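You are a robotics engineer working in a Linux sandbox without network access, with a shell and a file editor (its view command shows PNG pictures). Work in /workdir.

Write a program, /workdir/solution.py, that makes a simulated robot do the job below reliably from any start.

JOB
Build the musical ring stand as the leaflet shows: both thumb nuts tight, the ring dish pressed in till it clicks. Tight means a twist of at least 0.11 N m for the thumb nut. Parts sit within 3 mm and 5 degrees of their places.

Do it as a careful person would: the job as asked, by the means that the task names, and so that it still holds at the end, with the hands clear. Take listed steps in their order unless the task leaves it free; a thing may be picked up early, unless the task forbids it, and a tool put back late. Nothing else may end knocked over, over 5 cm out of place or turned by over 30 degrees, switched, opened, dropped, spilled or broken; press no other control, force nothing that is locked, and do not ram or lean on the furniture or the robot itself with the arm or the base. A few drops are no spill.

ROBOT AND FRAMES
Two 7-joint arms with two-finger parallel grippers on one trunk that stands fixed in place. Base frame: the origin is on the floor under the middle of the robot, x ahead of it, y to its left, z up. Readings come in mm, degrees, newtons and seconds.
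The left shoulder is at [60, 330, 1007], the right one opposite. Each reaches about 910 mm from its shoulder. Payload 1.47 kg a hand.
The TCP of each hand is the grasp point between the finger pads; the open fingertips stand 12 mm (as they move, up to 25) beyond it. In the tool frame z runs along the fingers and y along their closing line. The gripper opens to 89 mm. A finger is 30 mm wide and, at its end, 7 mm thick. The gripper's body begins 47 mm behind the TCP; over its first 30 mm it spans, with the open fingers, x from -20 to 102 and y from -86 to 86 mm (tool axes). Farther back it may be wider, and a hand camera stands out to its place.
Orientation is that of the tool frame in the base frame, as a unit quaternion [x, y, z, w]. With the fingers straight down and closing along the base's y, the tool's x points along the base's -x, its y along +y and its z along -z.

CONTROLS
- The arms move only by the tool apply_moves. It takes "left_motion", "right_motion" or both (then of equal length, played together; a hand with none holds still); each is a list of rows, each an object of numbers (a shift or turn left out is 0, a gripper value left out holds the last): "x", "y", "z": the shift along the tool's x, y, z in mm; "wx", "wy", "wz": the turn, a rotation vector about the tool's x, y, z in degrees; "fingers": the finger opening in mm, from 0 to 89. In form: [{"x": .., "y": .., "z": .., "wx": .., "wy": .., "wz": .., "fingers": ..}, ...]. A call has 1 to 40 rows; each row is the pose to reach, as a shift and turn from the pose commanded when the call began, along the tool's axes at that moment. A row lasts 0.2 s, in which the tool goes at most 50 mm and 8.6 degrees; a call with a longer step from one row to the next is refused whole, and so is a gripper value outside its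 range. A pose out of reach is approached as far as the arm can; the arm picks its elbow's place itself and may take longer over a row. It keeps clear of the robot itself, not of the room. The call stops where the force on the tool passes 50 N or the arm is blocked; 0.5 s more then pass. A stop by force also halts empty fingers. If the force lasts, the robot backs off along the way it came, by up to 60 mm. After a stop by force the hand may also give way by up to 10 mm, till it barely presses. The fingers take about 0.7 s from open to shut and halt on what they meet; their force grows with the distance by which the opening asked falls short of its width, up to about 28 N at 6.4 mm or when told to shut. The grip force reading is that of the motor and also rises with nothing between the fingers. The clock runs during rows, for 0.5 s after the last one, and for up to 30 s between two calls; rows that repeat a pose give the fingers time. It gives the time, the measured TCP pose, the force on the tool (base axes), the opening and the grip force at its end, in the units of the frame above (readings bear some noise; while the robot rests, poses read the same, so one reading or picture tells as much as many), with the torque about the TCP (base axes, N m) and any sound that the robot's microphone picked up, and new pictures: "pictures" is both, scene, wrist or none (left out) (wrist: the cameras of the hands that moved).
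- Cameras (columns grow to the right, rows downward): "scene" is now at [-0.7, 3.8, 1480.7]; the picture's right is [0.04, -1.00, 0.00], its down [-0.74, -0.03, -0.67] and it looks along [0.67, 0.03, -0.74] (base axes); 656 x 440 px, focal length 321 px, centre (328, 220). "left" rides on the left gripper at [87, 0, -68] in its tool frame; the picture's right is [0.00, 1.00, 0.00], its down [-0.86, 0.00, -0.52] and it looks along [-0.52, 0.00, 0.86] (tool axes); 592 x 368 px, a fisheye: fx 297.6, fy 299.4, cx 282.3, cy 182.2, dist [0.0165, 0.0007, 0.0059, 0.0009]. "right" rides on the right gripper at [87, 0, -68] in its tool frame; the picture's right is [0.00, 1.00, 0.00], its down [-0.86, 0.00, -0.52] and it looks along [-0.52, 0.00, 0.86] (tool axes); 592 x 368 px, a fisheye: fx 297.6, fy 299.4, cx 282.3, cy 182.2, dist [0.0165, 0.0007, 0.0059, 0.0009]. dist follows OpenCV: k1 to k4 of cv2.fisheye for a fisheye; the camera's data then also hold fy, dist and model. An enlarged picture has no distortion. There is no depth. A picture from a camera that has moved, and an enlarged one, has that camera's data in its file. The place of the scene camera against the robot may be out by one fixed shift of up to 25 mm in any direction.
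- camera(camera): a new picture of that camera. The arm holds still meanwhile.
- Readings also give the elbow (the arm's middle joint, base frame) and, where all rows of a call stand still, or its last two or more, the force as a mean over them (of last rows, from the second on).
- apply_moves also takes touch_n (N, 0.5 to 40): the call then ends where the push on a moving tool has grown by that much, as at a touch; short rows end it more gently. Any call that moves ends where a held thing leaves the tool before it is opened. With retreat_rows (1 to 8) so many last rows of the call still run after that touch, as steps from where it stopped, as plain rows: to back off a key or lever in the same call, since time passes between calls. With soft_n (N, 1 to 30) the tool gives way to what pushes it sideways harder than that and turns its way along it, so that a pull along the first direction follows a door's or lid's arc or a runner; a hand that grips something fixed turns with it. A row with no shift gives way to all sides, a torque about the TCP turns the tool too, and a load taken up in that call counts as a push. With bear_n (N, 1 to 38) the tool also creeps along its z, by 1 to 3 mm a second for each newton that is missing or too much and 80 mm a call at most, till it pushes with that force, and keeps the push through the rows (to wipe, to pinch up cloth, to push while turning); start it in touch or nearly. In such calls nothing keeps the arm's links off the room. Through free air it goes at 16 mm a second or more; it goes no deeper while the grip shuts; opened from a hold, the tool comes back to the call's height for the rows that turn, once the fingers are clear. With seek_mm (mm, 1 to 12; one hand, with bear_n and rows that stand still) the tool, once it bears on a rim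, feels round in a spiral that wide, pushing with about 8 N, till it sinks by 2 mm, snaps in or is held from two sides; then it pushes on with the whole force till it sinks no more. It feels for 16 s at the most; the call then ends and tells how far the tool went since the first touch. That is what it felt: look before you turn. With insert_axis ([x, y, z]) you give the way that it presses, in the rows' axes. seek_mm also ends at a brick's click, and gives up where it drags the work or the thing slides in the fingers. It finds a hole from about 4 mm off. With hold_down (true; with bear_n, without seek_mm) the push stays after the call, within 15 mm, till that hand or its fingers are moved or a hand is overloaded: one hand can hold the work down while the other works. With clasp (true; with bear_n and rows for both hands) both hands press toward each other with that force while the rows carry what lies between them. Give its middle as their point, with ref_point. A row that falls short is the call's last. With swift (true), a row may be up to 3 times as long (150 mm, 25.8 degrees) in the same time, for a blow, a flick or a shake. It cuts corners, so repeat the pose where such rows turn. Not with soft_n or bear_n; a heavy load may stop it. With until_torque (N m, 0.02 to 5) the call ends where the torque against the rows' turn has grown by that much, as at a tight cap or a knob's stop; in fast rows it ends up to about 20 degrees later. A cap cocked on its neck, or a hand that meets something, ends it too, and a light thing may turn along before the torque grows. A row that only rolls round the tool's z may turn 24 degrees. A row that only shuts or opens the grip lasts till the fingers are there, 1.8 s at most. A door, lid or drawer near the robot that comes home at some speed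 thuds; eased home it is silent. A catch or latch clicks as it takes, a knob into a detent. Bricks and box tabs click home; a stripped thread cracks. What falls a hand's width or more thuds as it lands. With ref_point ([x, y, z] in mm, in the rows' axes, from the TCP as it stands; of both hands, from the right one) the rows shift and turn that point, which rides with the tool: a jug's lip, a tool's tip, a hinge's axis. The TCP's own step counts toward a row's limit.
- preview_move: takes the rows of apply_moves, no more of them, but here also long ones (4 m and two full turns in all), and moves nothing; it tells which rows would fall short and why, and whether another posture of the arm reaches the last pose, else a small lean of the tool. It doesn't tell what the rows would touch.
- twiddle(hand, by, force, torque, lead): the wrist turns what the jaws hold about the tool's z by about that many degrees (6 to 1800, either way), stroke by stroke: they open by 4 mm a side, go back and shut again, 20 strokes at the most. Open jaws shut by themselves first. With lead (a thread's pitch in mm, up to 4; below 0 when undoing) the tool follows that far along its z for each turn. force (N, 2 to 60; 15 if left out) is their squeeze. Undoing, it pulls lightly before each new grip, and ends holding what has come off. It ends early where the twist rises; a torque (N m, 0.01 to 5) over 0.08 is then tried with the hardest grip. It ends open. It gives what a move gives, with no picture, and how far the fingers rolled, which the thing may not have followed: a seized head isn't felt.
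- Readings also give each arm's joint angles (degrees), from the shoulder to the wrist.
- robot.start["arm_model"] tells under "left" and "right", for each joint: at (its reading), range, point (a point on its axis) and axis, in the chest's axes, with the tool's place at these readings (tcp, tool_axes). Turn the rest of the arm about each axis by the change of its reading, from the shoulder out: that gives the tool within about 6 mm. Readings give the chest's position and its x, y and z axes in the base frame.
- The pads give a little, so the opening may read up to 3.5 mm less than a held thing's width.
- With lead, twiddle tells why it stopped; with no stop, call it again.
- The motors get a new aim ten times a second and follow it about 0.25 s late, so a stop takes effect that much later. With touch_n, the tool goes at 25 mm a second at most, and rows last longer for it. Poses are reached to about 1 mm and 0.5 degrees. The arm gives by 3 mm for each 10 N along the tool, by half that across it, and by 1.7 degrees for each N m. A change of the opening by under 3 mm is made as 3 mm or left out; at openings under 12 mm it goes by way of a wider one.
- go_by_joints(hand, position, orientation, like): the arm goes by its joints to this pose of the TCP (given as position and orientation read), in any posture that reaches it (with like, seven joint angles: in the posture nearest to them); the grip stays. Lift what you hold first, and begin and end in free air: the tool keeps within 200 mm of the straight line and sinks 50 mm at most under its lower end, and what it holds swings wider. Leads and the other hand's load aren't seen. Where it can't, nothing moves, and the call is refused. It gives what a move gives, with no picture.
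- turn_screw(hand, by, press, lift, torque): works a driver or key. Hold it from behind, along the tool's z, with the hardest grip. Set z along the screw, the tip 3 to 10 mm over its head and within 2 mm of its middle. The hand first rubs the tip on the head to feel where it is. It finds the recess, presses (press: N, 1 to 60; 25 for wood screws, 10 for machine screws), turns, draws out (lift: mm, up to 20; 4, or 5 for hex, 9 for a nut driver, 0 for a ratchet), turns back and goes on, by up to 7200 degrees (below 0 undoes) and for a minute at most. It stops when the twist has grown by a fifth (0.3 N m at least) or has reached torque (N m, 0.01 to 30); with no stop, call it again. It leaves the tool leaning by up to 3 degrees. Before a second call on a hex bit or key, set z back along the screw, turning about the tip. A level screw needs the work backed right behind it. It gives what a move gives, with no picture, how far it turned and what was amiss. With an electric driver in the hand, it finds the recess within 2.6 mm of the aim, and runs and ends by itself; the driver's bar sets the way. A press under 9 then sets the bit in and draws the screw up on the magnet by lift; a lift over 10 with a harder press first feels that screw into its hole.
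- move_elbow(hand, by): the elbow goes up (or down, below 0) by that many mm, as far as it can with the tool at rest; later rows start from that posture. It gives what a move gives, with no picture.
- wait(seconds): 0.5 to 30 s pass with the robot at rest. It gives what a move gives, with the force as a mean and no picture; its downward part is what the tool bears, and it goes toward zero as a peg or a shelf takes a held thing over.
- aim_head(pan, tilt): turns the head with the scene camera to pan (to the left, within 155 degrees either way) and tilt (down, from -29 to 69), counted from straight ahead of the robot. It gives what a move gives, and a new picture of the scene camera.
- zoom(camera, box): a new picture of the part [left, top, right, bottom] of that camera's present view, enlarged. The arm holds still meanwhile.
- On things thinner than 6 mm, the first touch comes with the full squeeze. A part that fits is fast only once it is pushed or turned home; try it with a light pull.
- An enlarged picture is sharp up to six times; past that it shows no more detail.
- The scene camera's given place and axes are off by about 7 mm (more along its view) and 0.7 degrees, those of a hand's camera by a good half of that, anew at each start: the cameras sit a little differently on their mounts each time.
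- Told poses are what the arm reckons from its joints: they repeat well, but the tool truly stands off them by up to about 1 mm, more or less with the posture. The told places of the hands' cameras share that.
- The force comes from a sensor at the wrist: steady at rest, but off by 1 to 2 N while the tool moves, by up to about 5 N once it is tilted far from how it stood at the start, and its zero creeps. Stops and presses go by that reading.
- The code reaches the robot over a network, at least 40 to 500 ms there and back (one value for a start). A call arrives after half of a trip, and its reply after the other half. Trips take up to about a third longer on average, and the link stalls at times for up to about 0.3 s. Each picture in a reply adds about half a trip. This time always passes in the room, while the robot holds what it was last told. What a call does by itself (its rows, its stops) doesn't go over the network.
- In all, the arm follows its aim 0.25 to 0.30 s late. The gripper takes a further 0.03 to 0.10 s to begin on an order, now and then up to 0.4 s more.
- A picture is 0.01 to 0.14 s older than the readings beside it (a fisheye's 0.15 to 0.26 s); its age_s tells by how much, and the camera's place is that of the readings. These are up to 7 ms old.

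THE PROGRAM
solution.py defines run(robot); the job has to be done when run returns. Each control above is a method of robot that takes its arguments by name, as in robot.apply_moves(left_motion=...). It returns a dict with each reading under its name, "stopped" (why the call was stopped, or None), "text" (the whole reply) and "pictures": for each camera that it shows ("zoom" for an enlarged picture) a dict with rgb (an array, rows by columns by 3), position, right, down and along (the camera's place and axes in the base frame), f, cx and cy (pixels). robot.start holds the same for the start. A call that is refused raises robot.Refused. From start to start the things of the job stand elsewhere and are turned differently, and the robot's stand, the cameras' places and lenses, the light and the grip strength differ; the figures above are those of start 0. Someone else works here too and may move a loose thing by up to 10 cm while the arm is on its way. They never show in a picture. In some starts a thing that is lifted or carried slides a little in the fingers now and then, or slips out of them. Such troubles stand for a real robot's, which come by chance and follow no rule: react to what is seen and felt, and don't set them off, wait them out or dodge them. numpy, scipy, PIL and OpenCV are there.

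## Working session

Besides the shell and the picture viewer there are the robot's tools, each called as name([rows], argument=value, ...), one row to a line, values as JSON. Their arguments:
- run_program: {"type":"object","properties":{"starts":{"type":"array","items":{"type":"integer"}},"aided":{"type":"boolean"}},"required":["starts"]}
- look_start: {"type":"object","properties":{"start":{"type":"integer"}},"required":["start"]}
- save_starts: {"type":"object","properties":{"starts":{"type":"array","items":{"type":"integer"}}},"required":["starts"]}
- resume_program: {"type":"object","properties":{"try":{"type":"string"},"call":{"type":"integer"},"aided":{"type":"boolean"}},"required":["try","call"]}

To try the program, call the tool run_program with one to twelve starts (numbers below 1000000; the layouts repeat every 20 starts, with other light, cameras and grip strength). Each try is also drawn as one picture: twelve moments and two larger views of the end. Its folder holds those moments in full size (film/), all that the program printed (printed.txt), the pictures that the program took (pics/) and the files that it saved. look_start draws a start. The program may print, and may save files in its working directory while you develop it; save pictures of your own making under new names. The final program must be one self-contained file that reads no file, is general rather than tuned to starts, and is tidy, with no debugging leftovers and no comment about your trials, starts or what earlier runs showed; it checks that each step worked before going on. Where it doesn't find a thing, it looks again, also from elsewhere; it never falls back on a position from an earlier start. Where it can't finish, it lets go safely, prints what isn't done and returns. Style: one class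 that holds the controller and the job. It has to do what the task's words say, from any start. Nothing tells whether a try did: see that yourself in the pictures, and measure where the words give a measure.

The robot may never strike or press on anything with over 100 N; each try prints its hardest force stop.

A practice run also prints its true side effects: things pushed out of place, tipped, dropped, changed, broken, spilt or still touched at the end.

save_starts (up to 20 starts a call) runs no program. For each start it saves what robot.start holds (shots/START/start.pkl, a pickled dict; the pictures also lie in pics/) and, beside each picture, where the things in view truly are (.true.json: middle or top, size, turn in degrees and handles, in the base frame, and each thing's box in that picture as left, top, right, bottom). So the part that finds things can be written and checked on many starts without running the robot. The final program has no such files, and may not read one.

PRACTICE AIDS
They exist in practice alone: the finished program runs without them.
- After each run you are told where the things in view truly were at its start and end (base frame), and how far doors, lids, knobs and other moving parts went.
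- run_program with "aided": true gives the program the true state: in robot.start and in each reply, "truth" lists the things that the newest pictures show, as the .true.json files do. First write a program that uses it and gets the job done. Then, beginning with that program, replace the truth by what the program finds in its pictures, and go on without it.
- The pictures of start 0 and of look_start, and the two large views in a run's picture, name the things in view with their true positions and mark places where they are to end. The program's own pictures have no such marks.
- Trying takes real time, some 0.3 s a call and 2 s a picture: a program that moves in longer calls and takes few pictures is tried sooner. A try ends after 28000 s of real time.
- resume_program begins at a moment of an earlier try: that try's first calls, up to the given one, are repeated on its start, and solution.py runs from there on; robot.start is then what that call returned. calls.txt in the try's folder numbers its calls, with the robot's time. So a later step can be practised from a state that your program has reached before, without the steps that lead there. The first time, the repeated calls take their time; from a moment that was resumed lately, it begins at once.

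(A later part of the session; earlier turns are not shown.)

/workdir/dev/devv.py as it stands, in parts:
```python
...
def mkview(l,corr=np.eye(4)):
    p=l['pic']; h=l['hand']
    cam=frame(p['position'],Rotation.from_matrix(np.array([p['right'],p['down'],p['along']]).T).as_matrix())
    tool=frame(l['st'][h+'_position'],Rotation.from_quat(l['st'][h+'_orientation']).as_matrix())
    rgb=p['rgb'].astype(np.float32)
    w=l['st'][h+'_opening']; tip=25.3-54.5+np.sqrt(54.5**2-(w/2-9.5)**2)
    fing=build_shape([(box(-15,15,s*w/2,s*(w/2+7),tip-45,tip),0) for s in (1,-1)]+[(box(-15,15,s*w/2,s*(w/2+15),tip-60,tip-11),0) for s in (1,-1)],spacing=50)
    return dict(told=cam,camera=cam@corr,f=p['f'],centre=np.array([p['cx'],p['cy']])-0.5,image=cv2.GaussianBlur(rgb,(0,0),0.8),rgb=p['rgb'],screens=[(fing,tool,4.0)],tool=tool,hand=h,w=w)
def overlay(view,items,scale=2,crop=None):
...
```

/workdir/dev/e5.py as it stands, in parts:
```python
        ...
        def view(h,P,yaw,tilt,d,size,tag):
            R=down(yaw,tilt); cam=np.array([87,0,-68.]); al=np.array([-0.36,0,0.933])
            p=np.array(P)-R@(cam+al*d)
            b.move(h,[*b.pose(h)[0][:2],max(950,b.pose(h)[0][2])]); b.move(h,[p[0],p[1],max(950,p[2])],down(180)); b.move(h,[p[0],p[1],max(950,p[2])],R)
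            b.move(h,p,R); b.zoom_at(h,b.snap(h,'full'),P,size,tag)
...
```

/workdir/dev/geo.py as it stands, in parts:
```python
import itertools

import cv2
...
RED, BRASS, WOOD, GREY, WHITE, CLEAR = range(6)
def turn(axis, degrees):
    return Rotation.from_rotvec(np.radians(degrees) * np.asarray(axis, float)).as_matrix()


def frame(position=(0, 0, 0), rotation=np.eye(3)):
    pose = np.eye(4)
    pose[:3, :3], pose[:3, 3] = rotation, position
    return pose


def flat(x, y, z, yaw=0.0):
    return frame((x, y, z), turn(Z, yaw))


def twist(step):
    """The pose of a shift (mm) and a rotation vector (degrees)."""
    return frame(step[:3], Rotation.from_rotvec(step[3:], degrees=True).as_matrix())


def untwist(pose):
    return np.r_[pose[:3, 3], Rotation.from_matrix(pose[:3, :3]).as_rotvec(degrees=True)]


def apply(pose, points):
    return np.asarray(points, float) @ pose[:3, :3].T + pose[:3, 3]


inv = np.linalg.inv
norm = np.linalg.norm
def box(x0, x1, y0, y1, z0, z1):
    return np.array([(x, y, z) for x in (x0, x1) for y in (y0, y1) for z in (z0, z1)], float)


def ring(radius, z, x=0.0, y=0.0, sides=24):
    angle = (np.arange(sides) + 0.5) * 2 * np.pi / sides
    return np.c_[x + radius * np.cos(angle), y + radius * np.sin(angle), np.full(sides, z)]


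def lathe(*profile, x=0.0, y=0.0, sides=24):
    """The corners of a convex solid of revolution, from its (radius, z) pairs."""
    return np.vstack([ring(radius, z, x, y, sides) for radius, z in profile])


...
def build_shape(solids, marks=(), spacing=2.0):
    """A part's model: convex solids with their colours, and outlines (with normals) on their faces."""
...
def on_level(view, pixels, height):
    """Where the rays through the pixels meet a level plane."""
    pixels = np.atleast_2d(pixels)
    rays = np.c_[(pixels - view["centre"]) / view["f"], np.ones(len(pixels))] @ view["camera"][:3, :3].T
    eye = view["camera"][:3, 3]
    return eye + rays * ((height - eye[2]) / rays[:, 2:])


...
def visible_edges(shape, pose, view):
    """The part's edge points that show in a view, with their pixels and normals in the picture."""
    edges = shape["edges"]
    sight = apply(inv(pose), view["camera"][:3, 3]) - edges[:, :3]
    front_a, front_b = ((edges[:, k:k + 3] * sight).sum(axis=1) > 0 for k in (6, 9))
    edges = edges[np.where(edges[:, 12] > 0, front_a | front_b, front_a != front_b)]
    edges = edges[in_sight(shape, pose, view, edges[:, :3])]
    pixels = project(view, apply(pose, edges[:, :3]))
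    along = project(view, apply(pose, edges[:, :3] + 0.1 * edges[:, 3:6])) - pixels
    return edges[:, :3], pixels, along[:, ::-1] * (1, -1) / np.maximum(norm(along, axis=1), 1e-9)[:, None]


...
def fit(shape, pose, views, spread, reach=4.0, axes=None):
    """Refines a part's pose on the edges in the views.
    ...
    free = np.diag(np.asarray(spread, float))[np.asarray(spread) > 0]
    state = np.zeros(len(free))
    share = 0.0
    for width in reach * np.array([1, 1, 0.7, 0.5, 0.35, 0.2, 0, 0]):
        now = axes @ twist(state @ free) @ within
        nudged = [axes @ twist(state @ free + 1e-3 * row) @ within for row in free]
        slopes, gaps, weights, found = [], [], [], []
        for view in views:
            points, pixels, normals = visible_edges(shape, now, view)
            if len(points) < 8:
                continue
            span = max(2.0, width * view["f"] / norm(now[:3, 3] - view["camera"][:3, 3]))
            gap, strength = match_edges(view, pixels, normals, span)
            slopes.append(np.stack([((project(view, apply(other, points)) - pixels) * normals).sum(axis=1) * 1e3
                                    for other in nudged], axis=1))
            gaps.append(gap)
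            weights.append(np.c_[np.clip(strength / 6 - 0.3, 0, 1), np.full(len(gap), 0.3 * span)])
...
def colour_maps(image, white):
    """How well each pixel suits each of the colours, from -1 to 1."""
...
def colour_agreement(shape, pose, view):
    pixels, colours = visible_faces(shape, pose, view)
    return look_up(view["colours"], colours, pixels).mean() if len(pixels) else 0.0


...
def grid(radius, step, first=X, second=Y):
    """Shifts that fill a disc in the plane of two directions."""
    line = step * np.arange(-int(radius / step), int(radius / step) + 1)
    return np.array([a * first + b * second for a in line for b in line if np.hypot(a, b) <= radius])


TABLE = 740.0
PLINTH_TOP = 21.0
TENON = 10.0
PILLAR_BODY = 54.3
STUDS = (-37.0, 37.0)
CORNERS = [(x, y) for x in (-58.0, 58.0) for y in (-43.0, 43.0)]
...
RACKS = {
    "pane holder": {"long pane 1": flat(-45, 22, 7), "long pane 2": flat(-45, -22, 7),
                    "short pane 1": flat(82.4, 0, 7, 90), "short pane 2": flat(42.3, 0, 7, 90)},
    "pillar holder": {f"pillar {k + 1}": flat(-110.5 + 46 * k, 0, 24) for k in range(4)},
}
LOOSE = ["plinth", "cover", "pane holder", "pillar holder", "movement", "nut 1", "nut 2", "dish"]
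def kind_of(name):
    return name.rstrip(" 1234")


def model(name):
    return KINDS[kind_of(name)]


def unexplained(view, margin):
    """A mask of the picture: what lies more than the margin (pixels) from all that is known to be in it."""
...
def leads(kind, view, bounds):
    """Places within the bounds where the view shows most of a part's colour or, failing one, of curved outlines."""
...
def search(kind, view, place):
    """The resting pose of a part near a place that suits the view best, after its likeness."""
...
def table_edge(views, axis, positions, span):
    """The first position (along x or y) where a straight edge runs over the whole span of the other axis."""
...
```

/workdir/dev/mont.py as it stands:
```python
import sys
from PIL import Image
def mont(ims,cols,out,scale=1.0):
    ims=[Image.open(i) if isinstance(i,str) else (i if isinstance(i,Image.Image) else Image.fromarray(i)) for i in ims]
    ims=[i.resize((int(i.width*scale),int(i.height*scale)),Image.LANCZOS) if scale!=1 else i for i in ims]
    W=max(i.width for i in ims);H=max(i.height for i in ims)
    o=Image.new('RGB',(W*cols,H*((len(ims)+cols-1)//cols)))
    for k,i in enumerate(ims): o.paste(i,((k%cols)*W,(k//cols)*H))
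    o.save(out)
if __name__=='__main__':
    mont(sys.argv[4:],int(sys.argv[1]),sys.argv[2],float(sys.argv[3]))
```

```bash
cd /workdir/dev; python3 - <<'E'
s=open('p1_geo.py').read()
s=s.replace("points, pixels, normals = visible_edges(shape, now, view)","points, pixels, normals = visible_edges(view.get(\"shape\", shape), now, view)")
s=s.replace("import itertools\n","import functools\nimport itertools\n")
open('p1_geo.py','w').write(s)
E
cat > p4_arm.py <<'E'


HANDS = {"left": 1, "right": -1}
DOWN = np.diag([-1.0, 1.0, -1.0])
MOUNT = frame((86.6, 0, -67.8), turn(Y, -31.1) @ turn(Z, 90))


def downward(yaw, tilt=0.0):
    """A tool that points down, tilted toward its camera's side; at yaw 0 the camera is on the -x side."""
    return turn(Z, yaw) @ DOWN @ turn(Y, tilt)


def fingertip(opening):
    """How far the fingertips stand beyond the TCP."""
    return np.sqrt(54.5 ** 2 - (opening / 2 - 9.5) ** 2) - 29.5


def finger_plate(half, inner, outer, tip, radius):
    """A plate of a finger, with rounded corners at its tip."""
    corner = [(half - radius + radius * np.cos(a), tip - radius + radius * np.sin(a)) for a in np.radians(range(0, 91, 18))]
    return np.array([(side * x, y, z) for x, z in corner + [(half, tip - 45)] for side in (-1, 1) for y in (inner, outer)])


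@functools.lru_cache(None)
def fingers_shape(opening):
    """The ends of the fingers as the hand's camera sees them."""
    tip, solids = fingertip(opening), []
    for side in (-1, 1):
        face, seam, back = side * (opening / 2 + np.array([0, 2.06, 7.03]))
        solids += [finger_plate(14.64, face, seam, tip - 1.48, 2.8), finger_plate(15.78, seam, back, tip, 3.94)]
    shape = build_shape([(solid + (1, 0, 0), GREY) for solid in solids], spacing=0.7)
    return {**shape, "edges": shape["edges"][shape["edges"][:, 2] > tip - 12]}


@functools.lru_cache(None)
def hand_shape(opening):
    """The room that the hand takes up, with points all over it."""
    tip, gap, solids = fingertip(opening), opening / 2, []
    for side in (-1, 1):
        solids += [finger_plate(15.8, side * gap, side * (gap + 7.1), tip, 3.9),
                   np.vstack([box(-16, 16, side * gap, side * (gap + 7.1), tip - 12, tip - 11),
                              box(-16, 16, side * gap, side * (gap + 16), tip - 60, tip - 22)])]
    fingers = build_shape([(solid, GREY) for solid in solids], spacing=4)
    body = build_shape([(solid, GREY) for solid in (
        box(-20, 20, -gap - 42, gap + 42, -90, tip - 59), box(-40, 40, -62, 62, -160, -77),
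        box(20, 102, -20, 20, -100, -47), box(-62, -40, -25, 25, -160, -100), lathe((50, -295), (50, -160), sides=12))],
        spacing=7)
    both = {key: fingers[key] + body[key] for key in ("hulls", "solids")}
    return {**both, "corners": np.vstack(both["solids"]),
            "fine": np.vstack([fingers[key][:, :3] for key in ("edges", "faces", "corners")]),
            "coarse": np.vstack([body[key][:, :3] for key in ("edges", "faces", "corners")])}


def forward(arm, joints):
    """The tool's pose for rows of joint angles, with a point on each joint's axis, and the axes."""
    pose, points, axes = np.tile(np.eye(4), (len(joints), 1, 1)), [], []
    for angles, at, point, axis in zip(joints.T, arm["at"], arm["point"], arm["axis"]):
        points.append(pose[:, :3, :3] @ point + pose[:, :3, 3])
        axes.append(pose[:, :3, :3] @ axis)
        step = np.tile(np.eye(4), (len(joints), 1, 1))
        step[:, :3, :3] = Rotation.from_rotvec(np.outer(angles - at, axis), degrees=True).as_matrix()
        step[:, :3, 3] = point - step[:, :3, :3] @ point
        pose = pose @ step
    return pose @ arm["tool"], np.stack(points, axis=1), np.stack(axes, axis=1)


def solve(arm, poses, seeds=None):
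    """Joint angles with the elbow up for each pose, and how strained they are (infinite if out of reach)."""
    if seeds is None:
        seeds = np.tile([0, 10, 0, 100, 0, 70, 0.0], (len(poses), 1))
        seeds[:, 0] = np.degrees(np.arctan2(*(poses[:, :2, 3] - arm["point"][0][:2]).T[::-1]))
    joints = np.array(seeds, float)
    for count in range(32):
        now, points, axes = forward(arm, joints)
        shift = (poses[:, :3, 3] - now[:, :3, 3]) / 300
        swing = np.cross(now[:, :3, 2], poses[:, :3, 2])
        error = np.c_[shift, swing]
        spins = axes - (axes @ now[:, :3, 2:3]) * now[:, None, :3, 2]
        slopes = np.concatenate([np.cross(axes, now[:, None, :3, 3] - points) / 300, spins], axis=2)
        ease = np.radians(joints) * (0, 0, -0.4, 0, 0, 0, 0) * (count < 24)
        wanted = error - (ease[:, None] @ slopes)[:, 0]
        step = ease + (slopes @ np.linalg.solve(slopes.transpose(0, 2, 1) @ slopes + 1e-3 * np.eye(6), wanted[..., None]))[..., 0]
        joints += np.degrees(step * np.minimum(1, 0.4 / np.abs(step).max(axis=1, initial=1e-9))[:, None])
    joints[:, 6] += np.degrees(np.arctan2(*((poses[:, :3, 0] * now[:, :3, k]).sum(axis=1) for k in (1, 0))))
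    joints = (joints + 180) % 360 - 180
    room = np.minimum(joints - arm["range"][:, 0], arm["range"][:, 1] - joints)
    strain = (np.maximum(0, 1 - room / (60, 30, 60, 60, 80, 40, 60)) ** 2).sum(axis=1)
    return joints, np.where((norm(error, axis=1) < 0.004) & (room.min(axis=1) > 10), strain, np.inf)
E
cat p1_geo.py p2_parts.py p3_find.py p4_arm.py > geo.py
cat > /tmp/c1.py <<'E'
import sys,time; sys.path.insert(0,'/workdir/dev')
from devv import *
CA=pickle.load(open('cals.pkl','rb')); ims=[]
for run in ('007','006'):
  for s in (1,2,17):
    L=[l for l in pickle.load(open(f'../runs/{run}_start{s}/log.pkl','rb')) if l['tag']=='fingers']
    for h in ('right','left'):
        vs=[{**mkview(l),'camera':MOUNT,'screens':[]} for l in L if l['hand']==h]
        for v in vs: v['shape']=fingers_shape(v['w'])
        P=np.eye(4); ax=MOUNT
        P,s1=fit(None,P,vs,(4,4,4,0,0,0),9,ax); P,s2=fit(None,P,vs,(2,2,2,.4,.4,.4),2,P@ax)
        c=inv(MOUNT)@inv(P)@MOUNT
        print(run,s,h,round(s1,2),round(s2,2),untwist(c)-untwist(CA[s][h]))
        if s==1 and run=='007' and h=='right': ims=[overlay(v,[(v['shape'],P)],1) for v in vs]
mont(ims,3,'/tmp/a.png',0.7)
st=pickle.load(open('../shots/0/start.pkl','rb')); m=st['arm_model']['right']
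arm=dict(at=m['at'],range=np.array(m['range']),point=np.array(m['point'])+[0,0,1007],axis=np.array(m['axis']),tool=frame(np.array(m['tcp'])+[0,0,1007],np.array(m['tool_axes']).T))
P=np.array([frame((x,-330,760),downward(y,t)) for x,y,t in((500,180,0),(700,180,0),(760,180,0),(780,180,0),(850,180,30),(600,180,60),(600,180,90),(600,90,60),(600,20,60),(500,20,30),(500,100,90))])
t0=time.time(); q,s=solve(arm,P); print(np.c_[q,s],np.abs(forward(arm,q)[0]-P).max((1,2)))
t0=time.time(); solve(arm,np.tile(P,(100,1,1))); print(time.time()-t0, len(hand_shape(40)['fine']),len(hand_shape(40)['coarse']))
E
python3 /tmp/c1.py
```

```text
007 1 right 0.83 0.87 [ 0.06 -0.3  -0.49 -0.14 -0.04 -0.08]
007 1 left 0.83 0.83 [-0.71 -1.28  0.85 -0.39  0.15 -0.03]
007 2 right 0.82 0.88 [ 0.17 -0.3  -0.56 -0.24 -0.01  0.18]
007 2 left 0.89 0.9 [-1.05 -0.34  0.25 -0.04  0.15  0.04]
007 17 right 0.88 0.86 [-0.04  0.04 -0.54  0.08  0.02  0.06]
007 17 left 0.85 0.88 [ 0.57 -0.58  1.   -0.08 -0.14  0.17]
006 1 right 0.82 0.83 [ 0.12 -0.41 -0.33 -0.17 -0.08 -0.09]
006 1 left 0.84 0.85 [-0.72 -1.34  1.09 -0.41  0.14 -0.05]
006 2 right 0.85 0.88 [ 0.22 -0.31 -0.45 -0.24 -0.03  0.18]
006 2 left 0.89 0.89 [-0.97 -0.28  0.26  0.01  0.11  0.04]
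006 17 right 0.85 0.85 [-0.07 -0.09 -0.35  0.03  0.02  0.04]
006 17 left 0.87 0.87 [ 0.6  -0.88  1.39 -0.23 -0.17  0.16]
[[  -0.02   16.69   -0.    135.25   -0.     28.06   -0.01    0.06]
 [  -0.01   47.41   -0.     82.41   -0.01   50.18    0.      0.  ]
 [  -0.01   62.52   -0.     54.88   -0.01   62.6     0.      0.  ]
 [  -0.01   72.19   -0.     37.08   -0.01   70.74    0.      0.11]
 [  -0.01   63.49   -0.     65.45    0.     21.05   -0.01    0.  ]
 [  -0.02   47.38    0.    139.31   -0.02  -66.69    0.      0.18]
 [  -0.02   74.41   -0.    118.85   -0.03 -103.26   -0.       inf]
 [  20.3    49.17   -0.02   92.85  -56.17   77.91  143.82    0.23]
 [   8.8    88.74  -10.96   15.82   -5.41  132.62  162.5      inf]
 [   3.93   34.34    0.01  104.79   -8.47   70.1   168.91     inf]
 [  32.37   54.17    0.1   108.21  -68.55   96.71  163.68    0.66]] [ 0.    0.    0.    0.    0.    0.    0.    0.13 55.7   0.1   0.15]
0.0804443359375 827 1692
```

View /tmp/a.png

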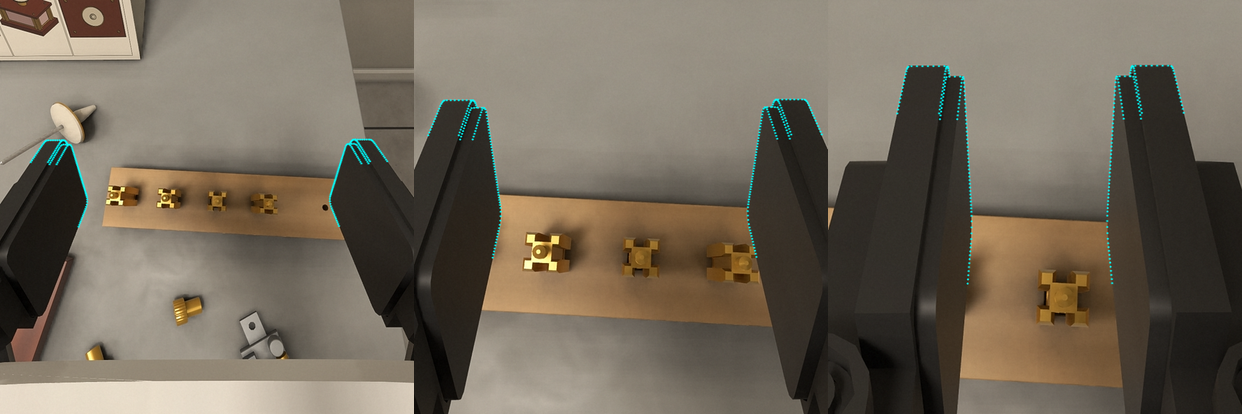

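```bash
cd /workdir/dev; sed -i 's/(opening \/ 2 - 9.5) \*\* 2) - 29.5/(opening \/ 2 - 9.1) ** 2) - 29.37/' p4_arm.py; cat p1_geo.py p2_parts.py p3_find.py p4_arm.py > geo.py
cat > /tmp/c1.py <<'E'
import sys,time; sys.path.insert(0,'/workdir/dev')
from devv import *
import geo
CA=pickle.load(open('cals.pkl','rb'))
def fs(opening,ln):
    tip, solids = fingertip(opening), []
    for side in (-1, 1):
        face, seam, back = side * (opening / 2 + np.array([0, 2.06, 7.03]))
        solids += [finger_plate(14.64, face, seam, tip - 1.48, 2.8), finger_plate(15.78, seam, back, tip, 3.94)]
    shape = build_shape([(solid + (1, 0, 0), GREY) for solid in solids], spacing=0.7)
    e=shape['edges']
    return {**shape, "edges": e[(e[:, 2] > tip - 12)|((e[:,2]>tip-ln)&(np.abs(e[:,1])<opening/2+2.5))]}
for ln,sp in ((12,.4),(12,2),(35,.4),(35,1),(35,2)):
  E=[]
  for run in ('007','006'):
   for s in (1,2,17):
    L=[l for l in pickle.load(open(f'../runs/{run}_start{s}/log.pkl','rb')) if l['tag']=='fingers']
    for h in ('right','left'):
        vs=[{**mkview(l),'camera':MOUNT,'screens':[]} for l in L if l['hand']==h]
        for v in vs: v['shape']=fs(v['w'],ln)
        P=np.eye(4); ax=MOUNT
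        P,s1=fit(None,P,vs,(4,4,4,0,0,0),9,ax); P,s2=fit(None,P,vs,(4,4,4,sp,sp,sp),2,P@ax)
        c=inv(MOUNT)@inv(P)@MOUNT
        E.append(np.r_[untwist(c)-untwist(CA[s][h]),s2])
  E=np.array(E); print(ln,sp,E.mean(0),E.std(0))
print(E)
E
python3 /tmp/c1.py
```

```text
12 0.4 [-0.15 -0.29  0.06 -0.04  0.01  0.05  0.87] [0.56 0.37 0.69 0.13 0.11 0.1  0.02]
12 2 [-0.15 -0.23  0.04 -0.01  0.01  0.05  0.87] [0.57 0.24 0.65 0.1  0.12 0.1  0.02]
35 0.4 [-0.17 -0.15  0.03  0.03  0.02  0.04  0.81] [0.53 0.25 0.67 0.08 0.1  0.1  0.03]
35 1 [-0.17 -0.12  0.02  0.05  0.02  0.04  0.81] [0.54 0.21 0.65 0.07 0.1  0.1  0.03]
35 2 [-0.17 -0.11  0.02  0.05  0.02  0.04  0.81] [0.54 0.2  0.65 0.07 0.1  0.1  0.03]
[[-0.01 -0.04 -0.6   0.01 -0.01 -0.09  0.79]
 [-0.74 -0.38  0.54  0.07  0.16 -0.03  0.81]
 [ 0.11  0.1  -0.71 -0.03  0.02  0.18  0.81]
 [-0.97 -0.27  0.19 -0.    0.11  0.01  0.85]
 [ 0.    0.15 -0.6   0.15 -0.01  0.04  0.83]
 [ 0.61 -0.02  0.82  0.21 -0.16  0.16  0.83]
 [-0.01 -0.03 -0.49  0.03 -0.02 -0.09  0.76]
 [-0.79 -0.5   0.78  0.01  0.18 -0.04  0.77]
 [ 0.14  0.05 -0.59 -0.06  0.01  0.19  0.82]
 [-0.98 -0.16  0.17  0.06  0.1   0.01  0.84]
 [-0.03  0.1  -0.5   0.12 -0.    0.04  0.81]
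 [ 0.58 -0.32  1.19  0.05 -0.16  0.15  0.82]]
```

```bash
cd /workdir/dev; python3 - <<'E'
s=open('p4_arm.py').read()
s=s.replace('''    return {**shape, "edges": shape["edges"][shape["edges"][:, 2] > tip - 12]}''','''    edges = shape["edges"]
    return {**shape, "edges": edges[edges[:, 2] > tip - np.where(np.abs(edges[:, 1]) < opening / 2 + 2.5, 35, 12)]}''')
s+='''

def raised(poses, height):
    return frame((0, 0, height)) @ poses


def backed(poses, distance):
    return poses @ frame((0, 0, -distance))


def hovering(poses):
    """Where the tool waits, with the part in its camera's view, before it goes to a grasp."""
    return raised(backed(poses, 45), 55)


def pinch(point, yaw, tilt, width, depth, offset, cost, final=True):
    """A grasp in a part's frame: the pads take the point at a depth from their tips, and off their middle."""
    pose = frame(point, downward(yaw, tilt)) @ frame((-offset, 0, depth - fingertip(width)))
    return {"pose": pose, "width": width, "contact": frame(point, pose[:3, :3]), "cost": cost, "final": final}


def from_above(x, floor, yaws, tilts, width, cost=0.0):
    """Grasps of an upright part, in which the fingers reach down to the floor height."""
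    grasps = []
    for yaw, tilt in itertools.product(yaws, tilts):
        grasp = pinch((x, 0, floor + 5), yaw, tilt, width, 5, -8 * np.sign(tilt), cost + abs(tilt) / 25)
        lowest = apply(grasp["pose"], finger_plate(15.8, 0, 1, fingertip(width), 3.9))[:, 2].min()
        grasps.append({**grasp, "pose": raised(grasp["pose"], floor - lowest)})
    return grasps


def from_aside(height, tilts, width, depth, offsets, cost=0.0, final=True):
    """Grasps of a part that lies on its side, across its axis."""
    return [pinch((0, 0, height), yaw, tilt, width, depth, offset, cost + abs(offset) / 30, final)
            for yaw in (0, 180) for size in tilts for tilt in (size, -size) for offset in offsets]


def dish_grasps():
    """Grasps of the cone that keep the fingers just off the dish, and grasps of the spindle to shift it by."""
    cone = [from_above(0, 80.5, (0, 180), (tilt,), 15.8)[k] for size in (30, 45) for tilt in (size, -size) for k in (0, 1)]
    for yaw, size, side in itertools.product((0, 180), (60, 75, 90, 105, 120, 135), (1, -1)):
        grasp = pinch((0, 0, 90), yaw, side * size, 15.8, 6, 0, abs(size - 75) / 60, size <= 90)
        lowest = apply(grasp["pose"], finger_plate(15.8, 0, 1, fingertip(15.8), 3.9))[:, 2].min()
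        if size <= 90:
            cone.append({**grasp, "pose": raised(grasp["pose"], 80.5 - lowest)})
    return cone + from_aside(48, (90, 110, 130, 150), 5, 7, (0,), 1.0, False)


SIDES, ROUND = (0, 180), range(0, 360, 30)
GRASPS = {
    "plinth": from_above(0, PLINTH_TOP + 2.5, (90, 270), (0, 10, -10, 20, -20, 30), 79)
    + [grasp for x in STUDS for grasp in from_above(x, PLINTH_TOP + 2, range(0, 360, 15), (15, 30, 45), 5, 2.0)],
    "movement": from_above(0, 1.6, SIDES, (0, 10, -10, 20, -20, 30, 40), 42),
    "nut": from_above(0, 19.5, ROUND, (0,), 21.1) + from_aside(21.5, range(20, 81, 10), 21.1, 7, (-8, -4, 0, 4, 8), 0, False),
    "pillar": from_above(0, 40, (0, 90, 180, 270), (0, 15, -15, 30), 17),
    "long pane": from_above(0, 36, SIDES, (0, 15, -15, 30), 4),
    "short pane": from_above(0, 36, SIDES, (0, 15, -15, 30), 4),
    "cover": from_above(0, 10, ROUND, (0, 15, 30, -15), 27.6),
    "dish": dish_grasps(),
}
'''
open('p4_arm.py','w').write(s)
E
cat > p5_job.py <<'E'


CELL = 2.0
MAP_CORNER, MAP_SIZE = np.array([200.0, -800.0]), (500, 800)
COVER_HEIGHT = PLINTH_TOP + PILLAR_BODY
SEATS = {
    "movement": ([flat(0, 0, PLINTH_TOP)], SIDES, 13),
    "nut": ([flat(x, 0, 34) for x in STUDS], ROUND, 0),
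    "pillar": ([flat(x, y, PLINTH_TOP - TENON) for x, y in CORNERS], (0, 90, 180, 270), TENON),
    "long pane": ([flat(0, y, PLINTH_TOP) for y in (-43, 43)], SIDES, PILLAR_BODY),
    "short pane": ([flat(x, 0, PLINTH_TOP, 90) for x in (-58, 58)], SIDES, PILLAR_BODY),
    "cover": ([flat(0, 0, COVER_HEIGHT)], SIDES, 13),
    "dish": ([flat(0, 0, PLINTH_TOP + 6.6)], range(0, 360, 15), COVER_HEIGHT + 22 - PLINTH_TOP - 6.6),
}
ORDER = ["movement", "nut 1", "nut 2", *RACKS["pillar holder"], *RACKS["pane holder"], "cover", "dish"]


def cells(points):
    """The cells of the height map that hold the points."""
    index = ((points[..., :2] - MAP_CORNER) / CELL).astype(int)
    return np.clip(index[..., 0], 0, MAP_SIZE[0] - 1), np.clip(index[..., 1], 0, MAP_SIZE[1] - 1)


def widened(heights, margin):
    return cv2.dilate(heights, cv2.getStructuringElement(cv2.MORPH_ELLIPSE, (2 * round(margin / CELL) + 1,) * 2))


def headroom(heights, poses, points):
    """For each pose, the least height of the points over the map."""
    rooms = []
    for some in np.array_split(poses.astype(np.float32), len(poses) // 200 + 1):
        world = points.astype(np.float32) @ some[:, :3, :3].transpose(0, 2, 1) + some[:, None, :3, 3]
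        rooms.append((world[..., 2] - heights[cells(world)]).min(axis=1))
    return np.concatenate(rooms)


def surface(shape):
    return np.vstack([shape["edges"][::2, :3], shape["faces"][::2, :3]])


def gap_between(one, other):
    """How far two poses differ, in mm and degrees."""
    step = untwist(inv(one) @ other)
    return norm(step[:3]), norm(step[3:])


class RingStandBuilder:
    """Drives the robot and builds the stand. A step that goes wrong raises RuntimeError and is tried afresh."""

    def __init__(self, robot):
        self.robot = robot
        self.state = dict(robot.start)
        chest = frame(self.state["chest position"], np.transpose(self.state["chest axes"]))
        self.arms = {hand: {"at": arm["at"], "range": np.array(arm["range"]), "point": apply(chest, arm["point"]),
                            "axis": np.array(arm["axis"]) @ chest[:3, :3].T,
                            "tool": chest @ frame(arm["tcp"], np.transpose(arm["tool_axes"]))}
                     for hand, arm in self.state["arm_model"].items()}
        self.aim = {hand: self.tool(hand) for hand in HANDS}
        self.lenses = {hand: self.state["pictures"][hand] for hand in HANDS}
        self.mounts = {hand: MOUNT for hand in HANDS}
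        self.whites = {}
        self.table_corner = np.array([330.0, -600.0])
        self.surroundings = np.full(MAP_SIZE, TABLE, np.float32)
        self.loose = {}
        self.seated = {}
        self.held = None

    # Moving

    def call(self, control, **arguments):
        reply = getattr(self.robot, control)(**arguments)
        self.state.update(reply)
        return reply

    def tool(self, hand):
        return frame(self.state[hand + "_position"], Rotation.from_quat(self.state[hand + "_orientation"]).as_matrix())

    def follow(self, hand, waypoints, step=45.0, hold=0, fingers=None, **options):
        """Takes the tool through the poses. Tells whether it came to the last of them."""
        path, last = [], self.aim[hand]
        for pose in waypoints:
            change = untwist(inv(last) @ pose)
            count = int(np.ceil(max(norm(change[:3]) / step, norm(change[3:]) / 7.5, 0.01)))
            path += [last @ twist(change * (k + 1) / count) for k in range(count)]
            last = pose
        path += [last] * hold
        for first in range(0, len(path), 22):
            leg = path[first:first + 22]
            rows = [dict(zip(("x", "y", "z", "wx", "wy", "wz"), untwist(inv(self.aim[hand]) @ pose).tolist()))
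                    for pose in leg]
            if fingers is not None:
                rows[0]["fingers"] = float(fingers)
            stopped = self.call("apply_moves", **{hand + "_motion": rows}, **options)["stopped"]
            shift, swing = gap_between(leg[-1], self.tool(hand))
            short = bool(stopped) or shift > 8 or swing > 4
            self.aim[hand] = self.tool(hand) if short else leg[-1]
            self.check_hold(hand)
            if short:
                return False
        return True

    def grip(self, hand, opening):
        self.call("apply_moves", **{hand + "_motion": [{"fingers": float(min(opening, 89))}]})

    def check_hold(self, hand):
        if self.held and self.held["hand"] == hand and self.state[hand + "_opening"] < max(0.3, self.held["width"] - 7):
            name, self.held = self.held["name"], None
            raise RuntimeError(f"the {name} slipped out of the fingers")

    def swing_to(self, hand, pose):
        """Goes to a pose by the joints, into a posture that leaves them room."""
        joints = solve(self.arms[hand], pose[None])[0][0]
        self.call("go_by_joints", hand=hand, position=pose[:3, 3].tolist(), like=joints.tolist(),
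                  orientation=Rotation.from_matrix(pose[:3, :3]).as_quat().tolist())
        self.aim[hand] = pose if gap_between(pose, self.tool(hand))[0] < 4 else self.tool(hand)
        self.check_hold(hand)

    def travel(self, hand, goal, fingers=None):
        """Takes the tool to a pose, over all that is in the way, turning it as the arm's joints would."""
        arm, start = self.arms[hand], self.aim[hand]
        now, end = np.array(self.state[hand + "_joint angles"]), solve(arm, goal[None])[0][0]
        shares = np.linspace(0, 1, 41)[:, None]
        path = forward(arm, now + shares * (end - now))[0]
        path[:, :3, 3] = start[:3, 3] + shares * (goal[:3, 3] - start[:3, 3])
        path[0], path[-1] = start, goal
        shape = hand_shape(round(max(fingers or 0, self.state[hand + "_opening"])))
        points = [shape["fine"], shape["coarse"]]
        if self.held and self.held["hand"] == hand:
            points.append(apply(self.held["pose"], surface(model(self.held["name"]))))
        heights = np.maximum(widened(self.height_map(foreign=False), 20), self.surroundings)
        lacking = 12 - headroom(heights, path, np.vstack(points))
        cruise = (path[:, 2, 3] + lacking)[lacking > 0].max(initial=0)
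        path[:, 2, 3] = np.maximum(path[:, 2, 3], cruise)
        count = np.clip(np.ceil(max(norm(goal[:3, 3] - start[:3, 3]) / 42, np.abs(end - now).max() / 12)), 2, 40)
        waypoints = list(path[np.linspace(0, 40, int(count) + 1).round().astype(int)])
        if not self.follow(hand, [waypoints[0], *waypoints, waypoints[-1], goal], hold=2, fingers=fingers):
            self.follow(hand, [raised(self.aim[hand], max(0, TABLE + 260 - self.aim[hand][2, 3]))])
            self.swing_to(hand, raised(goal, max(0, TABLE + 200 - goal[2, 3])))
            if not self.follow(hand, [goal], hold=2, fingers=fingers):
                raise RuntimeError(f"the {hand} hand could not get to its place")

    def park(self, hand):
        """Takes a hand to its own side, from where its camera looks at the work."""
        pose = frame((500, 370 * HANDS[hand], TABLE + 290), downward(-90 * HANDS[hand], -15))
        if gap_between(self.aim[hand], pose)[0] > 5:
            self.travel(hand, pose, fingers=89)

    # Seeing

    def parts(self):
        """The pose of each part whose place is known."""
        poses = {**self.loose, **{name: self.loose["plinth"] @ pose for name, pose in self.seated.items()}}
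        if self.held:
            poses[self.held["name"]] = self.aim[self.held["hand"]] @ self.held["pose"]
        return poses

    def picture(self, hand, points, margin):
        """An enlarged picture of the points, with a margin in mm, from a hand's camera."""
        lens = self.lenses[hand]
        local = apply(inv(self.aim[hand] @ self.mounts[hand]), points)
        aside = norm(local[:, :2], axis=1)
        pixels = local[:, :2] * (lens["f"] * np.arctan2(aside, local[:, 2]) / np.maximum(aside, 1e-6))[:, None]
        middle = (pixels.max(axis=0) + pixels.min(axis=0)) / 2 + (lens["cx"], lens["cy"])
        size = np.array(lens["rgb"].shape[1::-1])
        half = np.clip(np.ptp(pixels, axis=0).max() / 2 + margin * lens["f"] / norm(local, axis=1).mean(), 45, 160)
        middle = np.clip(middle, (half, 30), size - (half, 30))
        tall = min(half, middle[1], size[1] - middle[1])
        box = np.r_[middle - (half, tall), middle + (half, tall)].round().astype(int).tolist()
        shot = self.call("zoom", camera=hand, box=box)["pictures"]["zoom"]
        told = Rotation.from_matrix(np.transpose([shot["right"], shot["down"], shot["along"]])).as_matrix()
        tool = frame(shot["position"], told) @ inv(MOUNT)
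        image = cv2.GaussianBlur(shot["rgb"].astype(np.float32), (0, 0), 0.8)
        grain = np.median(np.hypot(*(norm(cv2.Sobel(image, cv2.CV_32F, dx, 1 - dx, scale=0.125), axis=2) for dx in (0, 1))))
        if hand not in self.whites:
            red, green, blue = np.moveaxis(image, 2, 0)
            self.whites[hand] = np.median(image[(green > 60) & (red - blue < 0.33 * red)], axis=0)
        hands = [(hand_shape(round(self.state[side + "_opening"])), tool if side == hand else self.aim[side], 1.5)
                 for side in HANDS]
        return {"hand": hand, "tool": tool, "camera": tool @ self.mounts[hand], "f": shot["f"],
                "centre": np.array([shot["cx"], shot["cy"]]) - 0.5, "image": image / np.float32(np.clip(grain, 0.8, 2.5)),
                "colours": colour_maps(image, self.whites[hand]), "edge maps": {}, "hands": hands, "screens": hands}

    def screened(self, view, *apart):
        """The view with all known parts but some as things that may hide others."""
        parts = [(model(name), pose, 0.4) for name, pose in self.parts().items() if name not in apart]
        return {**view, "screens": view["hands"] + parts}

    def calibrate(self, hand):
        """Finds how the camera sits on its hand, from the look of the fingers."""
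        views = []
        for opening in (20, 50, 89):
            self.grip(hand, opening)
            shape = fingers_shape(self.state[hand + "_opening"])
            view = self.picture(hand, apply(self.aim[hand], shape["edges"][:, :3]), 9)
            views.append({**view, "camera": MOUNT, "screens": [], "shape": shape})
        pose, _ = fit(None, np.eye(4), views, (4, 4, 4, 0, 0, 0), 9, MOUNT)
        pose, share = fit(None, pose, views, (4, 4, 4, 1, 1, 1), 2, pose @ MOUNT)
        if share < 0.5:
            raise RuntimeError(f"the {hand} camera does not show its fingers")
        self.mounts[hand] = inv(pose) @ MOUNT

    def overview(self, hand, x, y):
        """A picture straight down on a piece of the table."""
        rotation = downward(180, 28)
        self.travel(hand, frame((x, y, TABLE + 490) - rotation @ MOUNT[:3, 3], rotation), fingers=89)
        return self.picture(hand, ring(275, TABLE, x + 20, y), 0)

    def survey(self, offset=(0, 0)):
        """Finds every part that is not yet built in, and the room about them."""
        views = []
        for hand, side in HANDS.items():
            views += [self.overview(hand, 620 + offset[0], y * side + offset[1]) for y in (125, 375)]
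            self.park(hand)
        racked = {name: pose for name, pose in self.loose.items() if name not in LOOSE}
        seated, self.seated, self.loose = self.seated, {}, {}
        missing = []
        try:
            for name in LOOSE:
                if name not in seated and not self.detect(name, views):
                    missing.append(name)
                if name == "plinth" and not missing:
                    self.seated = seated
                if name in RACKS and name in self.loose:
                    missing += self.read_rack(name, views, seated)
                if name == "pillar holder":
                    self.find_table_corner(views)
        finally:
            self.seated = seated
        missing = [name for name in missing if name in LOOSE or not self.detect(name, views)]
        if missing:
            raise RuntimeError("not found: " + ", ".join(missing))
        self.map_surroundings(views)

    def detect(self, name, views):
        """Searches the views for a part in any of its ways of resting."""
        kind, best = model(name), (0.85, None)
        bounds = self.table_corner - 30, (930, 540)
        places = [lead for view in views for lead in leads(kind, self.screened(view, name), bounds)] if kind["rests"] else []
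        for _, place, view in sorted(places, key=lambda lead: -lead[0])[:16]:
            best = max(best, search(kind, view, place), key=lambda entry: entry[0])
            if best[0] > 1.1:
                break
        if best[1] is not None:
            self.loose[name] = best[1]
        return best[1] is not None

    def read_rack(self, rack, views, seated):
        """Finds which way round a holder stands and which of its parts are in it. Gives the names of the others."""
        view = min(views, key=lambda view: norm(view["camera"][:2, 3] - self.loose[rack][:2, 3]))
        view, trials = self.screened(view), []
        for yaw in SIDES:
            holder = self.loose[rack] @ flat(0, 0, 0, yaw)
            trials.append((holder, {name: fit(model(name), holder @ slot, [view], (1, 1, 0.5, 0, 0, 1), 2)
                                    for name, slot in RACKS[rack].items() if name not in seated}))
        self.loose[rack], found = max(trials, key=lambda trial: sum(share for _, share in trial[1].values()))
        self.loose.update({name: pose for name, (pose, share) in found.items() if share > 0.4})
        return [name for name in found if name not in self.loose]

    def find_table_corner(self, views):
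        views = [self.screened(view) for view in views]
        front = table_edge(views, 0, range(560, 330, -2), (-280, 400))
        right = table_edge(views, 1, range(-260, -640, -2), (500, 900))
        self.table_corner = np.array([front or 330, right or -600])

    def map_surroundings(self, views):
        """Notes what stands behind and beside the parts (the leaflet, other work) as walls to keep off."""
        marks = np.zeros(MAP_SIZE, np.uint8)
        for view in views:
            edges = outlines(view)[:2].sum(axis=0) * unexplained(self.screened(view), 10) > 0.8
            labels, _ = ndimage.label(edges, np.ones((3, 3)))
            rows, columns = np.nonzero(edges & (np.bincount(labels.ravel())[labels] > 40))
            marks[cells(on_level(view, np.c_[columns, rows], TABLE))] = 1
        x, y = MAP_CORNER[:, None, None] + CELL * np.indices(MAP_SIZE)
        behind = np.maximum.accumulate(marks * (x > 780) * (y > self.table_corner[1] + 25), axis=0) | (x > 960)
        beside = np.maximum.accumulate(marks * (y > 500) * (x > self.table_corner[0] + 25), axis=1) | (y > 660)
        leaning = np.minimum(behind * 20 + 5 * CELL * np.cumsum(behind, axis=0), 280)
        self.surroundings = widened(np.float32(TABLE + np.maximum(leaning, beside * 150)), 6)
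        nearest = np.min([apply(pose, model(name)["middle"])[:2] for name, pose in self.loose.items()], axis=0)
        self.table_corner = np.where(self.table_corner == (330, -600), nearest - 20, self.table_corner)

    def refine(self, name, view):
        """Fits a part that rests where it was last seen, or else near there. Tells whether it is in view."""
        kind, pose = model(name), self.loose[name]
        view = self.screened(view, name, *(self.seated if name == "plinth" else ()))
        racked = name not in LOOSE and pose[2, 2] > 0.9
        if name == "plinth":
            view["screens"] += [(model(other), pose @ seat, 1.5) for other, seat in self.seated.items()]
        lean = 1.5 if racked else 0
        axes = pose if racked else frame(apply(pose, kind["middle"]))
        for reach in (5, 2):
            pose, share = fit(kind, pose, [view], (3, 3, 0.5, lean, lean / 3, 3), reach, axes)
        best = (share + 0.4 * colour_agreement(kind, pose, view), pose)
        if best[0] < 0.9 and not racked:
            for _, place, _ in leads(kind, view, (pose[:2, 3] - 150, pose[:2, 3] + 150))[:3]:
                best = max(best, search(kind, view, place), key=lambda entry: entry[0])
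        if best[0] > 0.7:
            self.loose[name] = best[1]
        return best[0] > 0.7

    def look(self, hand, name):
        view = self.picture(hand, apply(self.loose[name], model(name)["corners"]), 18)
        if not self.refine(name, view):
            raise RuntimeError(f"the {name} is not where it was")

    def stereo(self, hand, name, pose):
        """Pictures of the plinth and of a part near a pose from both hands, made to agree on where the plinth is."""
        other = next(side for side in HANDS if side != hand)
        points = np.vstack([apply(self.loose["plinth"], model("plinth")["corners"]), apply(pose, model(name)["corners"])])
        far, near = (self.picture(side, points, 8) for side in (other, hand))
        if not self.refine("plinth", far):
            raise RuntimeError("the plinth is not where it was")
        from_far = self.loose["plinth"]
        self.loose["plinth"], _ = fit(model("plinth"), from_far, [self.screened(near, "plinth")], (2, 2, 0.5, 0, 0, 0.4), 3)
        far["camera"] = self.loose["plinth"] @ inv(from_far) @ far["camera"]
        return [self.screened(view, name) for view in (near, far)]

    def gauge_held(self):
        """Measures the plinth, and how the held part sits in the fingers."""
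        hand, name = self.held["hand"], self.held["name"]
        views = self.stereo(hand, name, self.parts()[name])
        tool = views[0]["tool"]
        pose = tool @ self.held["pose"]
        axes = pose @ self.held["contact"]
        for reach in (4, 1.5):
            pose, share = fit(model(name), pose, views, (3, 0.7, 3, 1, 4, 2), reach, axes)
        if share < 0.4:
            raise RuntimeError(f"the {name} does not sit in the fingers as it should")
        self.held["pose"] = inv(tool) @ pose

    # Planning

    def height_map(self, *apart, foreign=True):
        """How high things stand over each cell of the table, leaving out some parts and the one in the hand."""
        heights = self.surroundings.copy() if foreign else np.full(MAP_SIZE, TABLE, np.float32)
        solids = [apply(pose, corners) for name, pose in self.parts().items() for corners in model(name)["solids"]
                  if name not in apart and not (self.held and self.held["name"] == name)]
        layer = np.zeros_like(heights)
        for corners in sorted(solids, key=lambda corners: corners[:, 2].max()):
            cv2.fillConvexPoly(layer, cv2.convexHull(np.int32(np.c_[cells(corners)][:, ::-1])), corners[:, 2].max())
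        return np.maximum(heights, layer)

    def rate(self, name, poses, grasps, rise=0.0):
        """The cost of each grasp of a part at each of the poses, for each hand; infinite where it can't be done."""
        heights = self.height_map(name)
        fine, coarse, wide = (widened(heights, margin) for margin in (3, 7, 55))
        tools = poses[:, None] @ np.array([grasp["pose"] for grasp in grasps])
        room = np.full(tools.shape[:2], -1.0)
        for k, grasp in enumerate(grasps):
            opening = min(89, round(grasp["width"]) + 16)
            shape, closed = hand_shape(opening), backed(tools[:, k], fingertip(opening) - fingertip(grasp["width"]))
            free = headroom(fine, closed, shape["fine"]) > 1
            room[free, k] = np.minimum(*(headroom(coarse, backed(tools[free, k], back), shape["coarse"]) for back in (0, 30))) - 4
        costs = np.full((*room.shape, len(HANDS)), np.inf)
        for k, hand in enumerate(HANDS):
            arm, chosen = self.arms[hand], tools[room > 0]
            joints, strain = solve(arm, chosen)
            strain = np.maximum(strain, solve(arm, raised(chosen, rise) if rise else hovering(chosen), joints)[1])
            elbow, wrist = np.moveaxis(forward(arm, joints)[1][:, (3, 5)], 1, 0)
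            for point in (wrist, 0.7 * wrist + 0.3 * elbow):
                strain[point[:, 2] - 62 < wide[cells(point)]] = np.inf
            across = np.maximum(0, -HANDS[hand] * chosen[:, 1, 3]) / 300
            costs[room > 0, k] = strain + across + 2 / (room[room > 0] + 3)
        return costs + np.array([grasp["cost"] for grasp in grasps])[:, None] / 2

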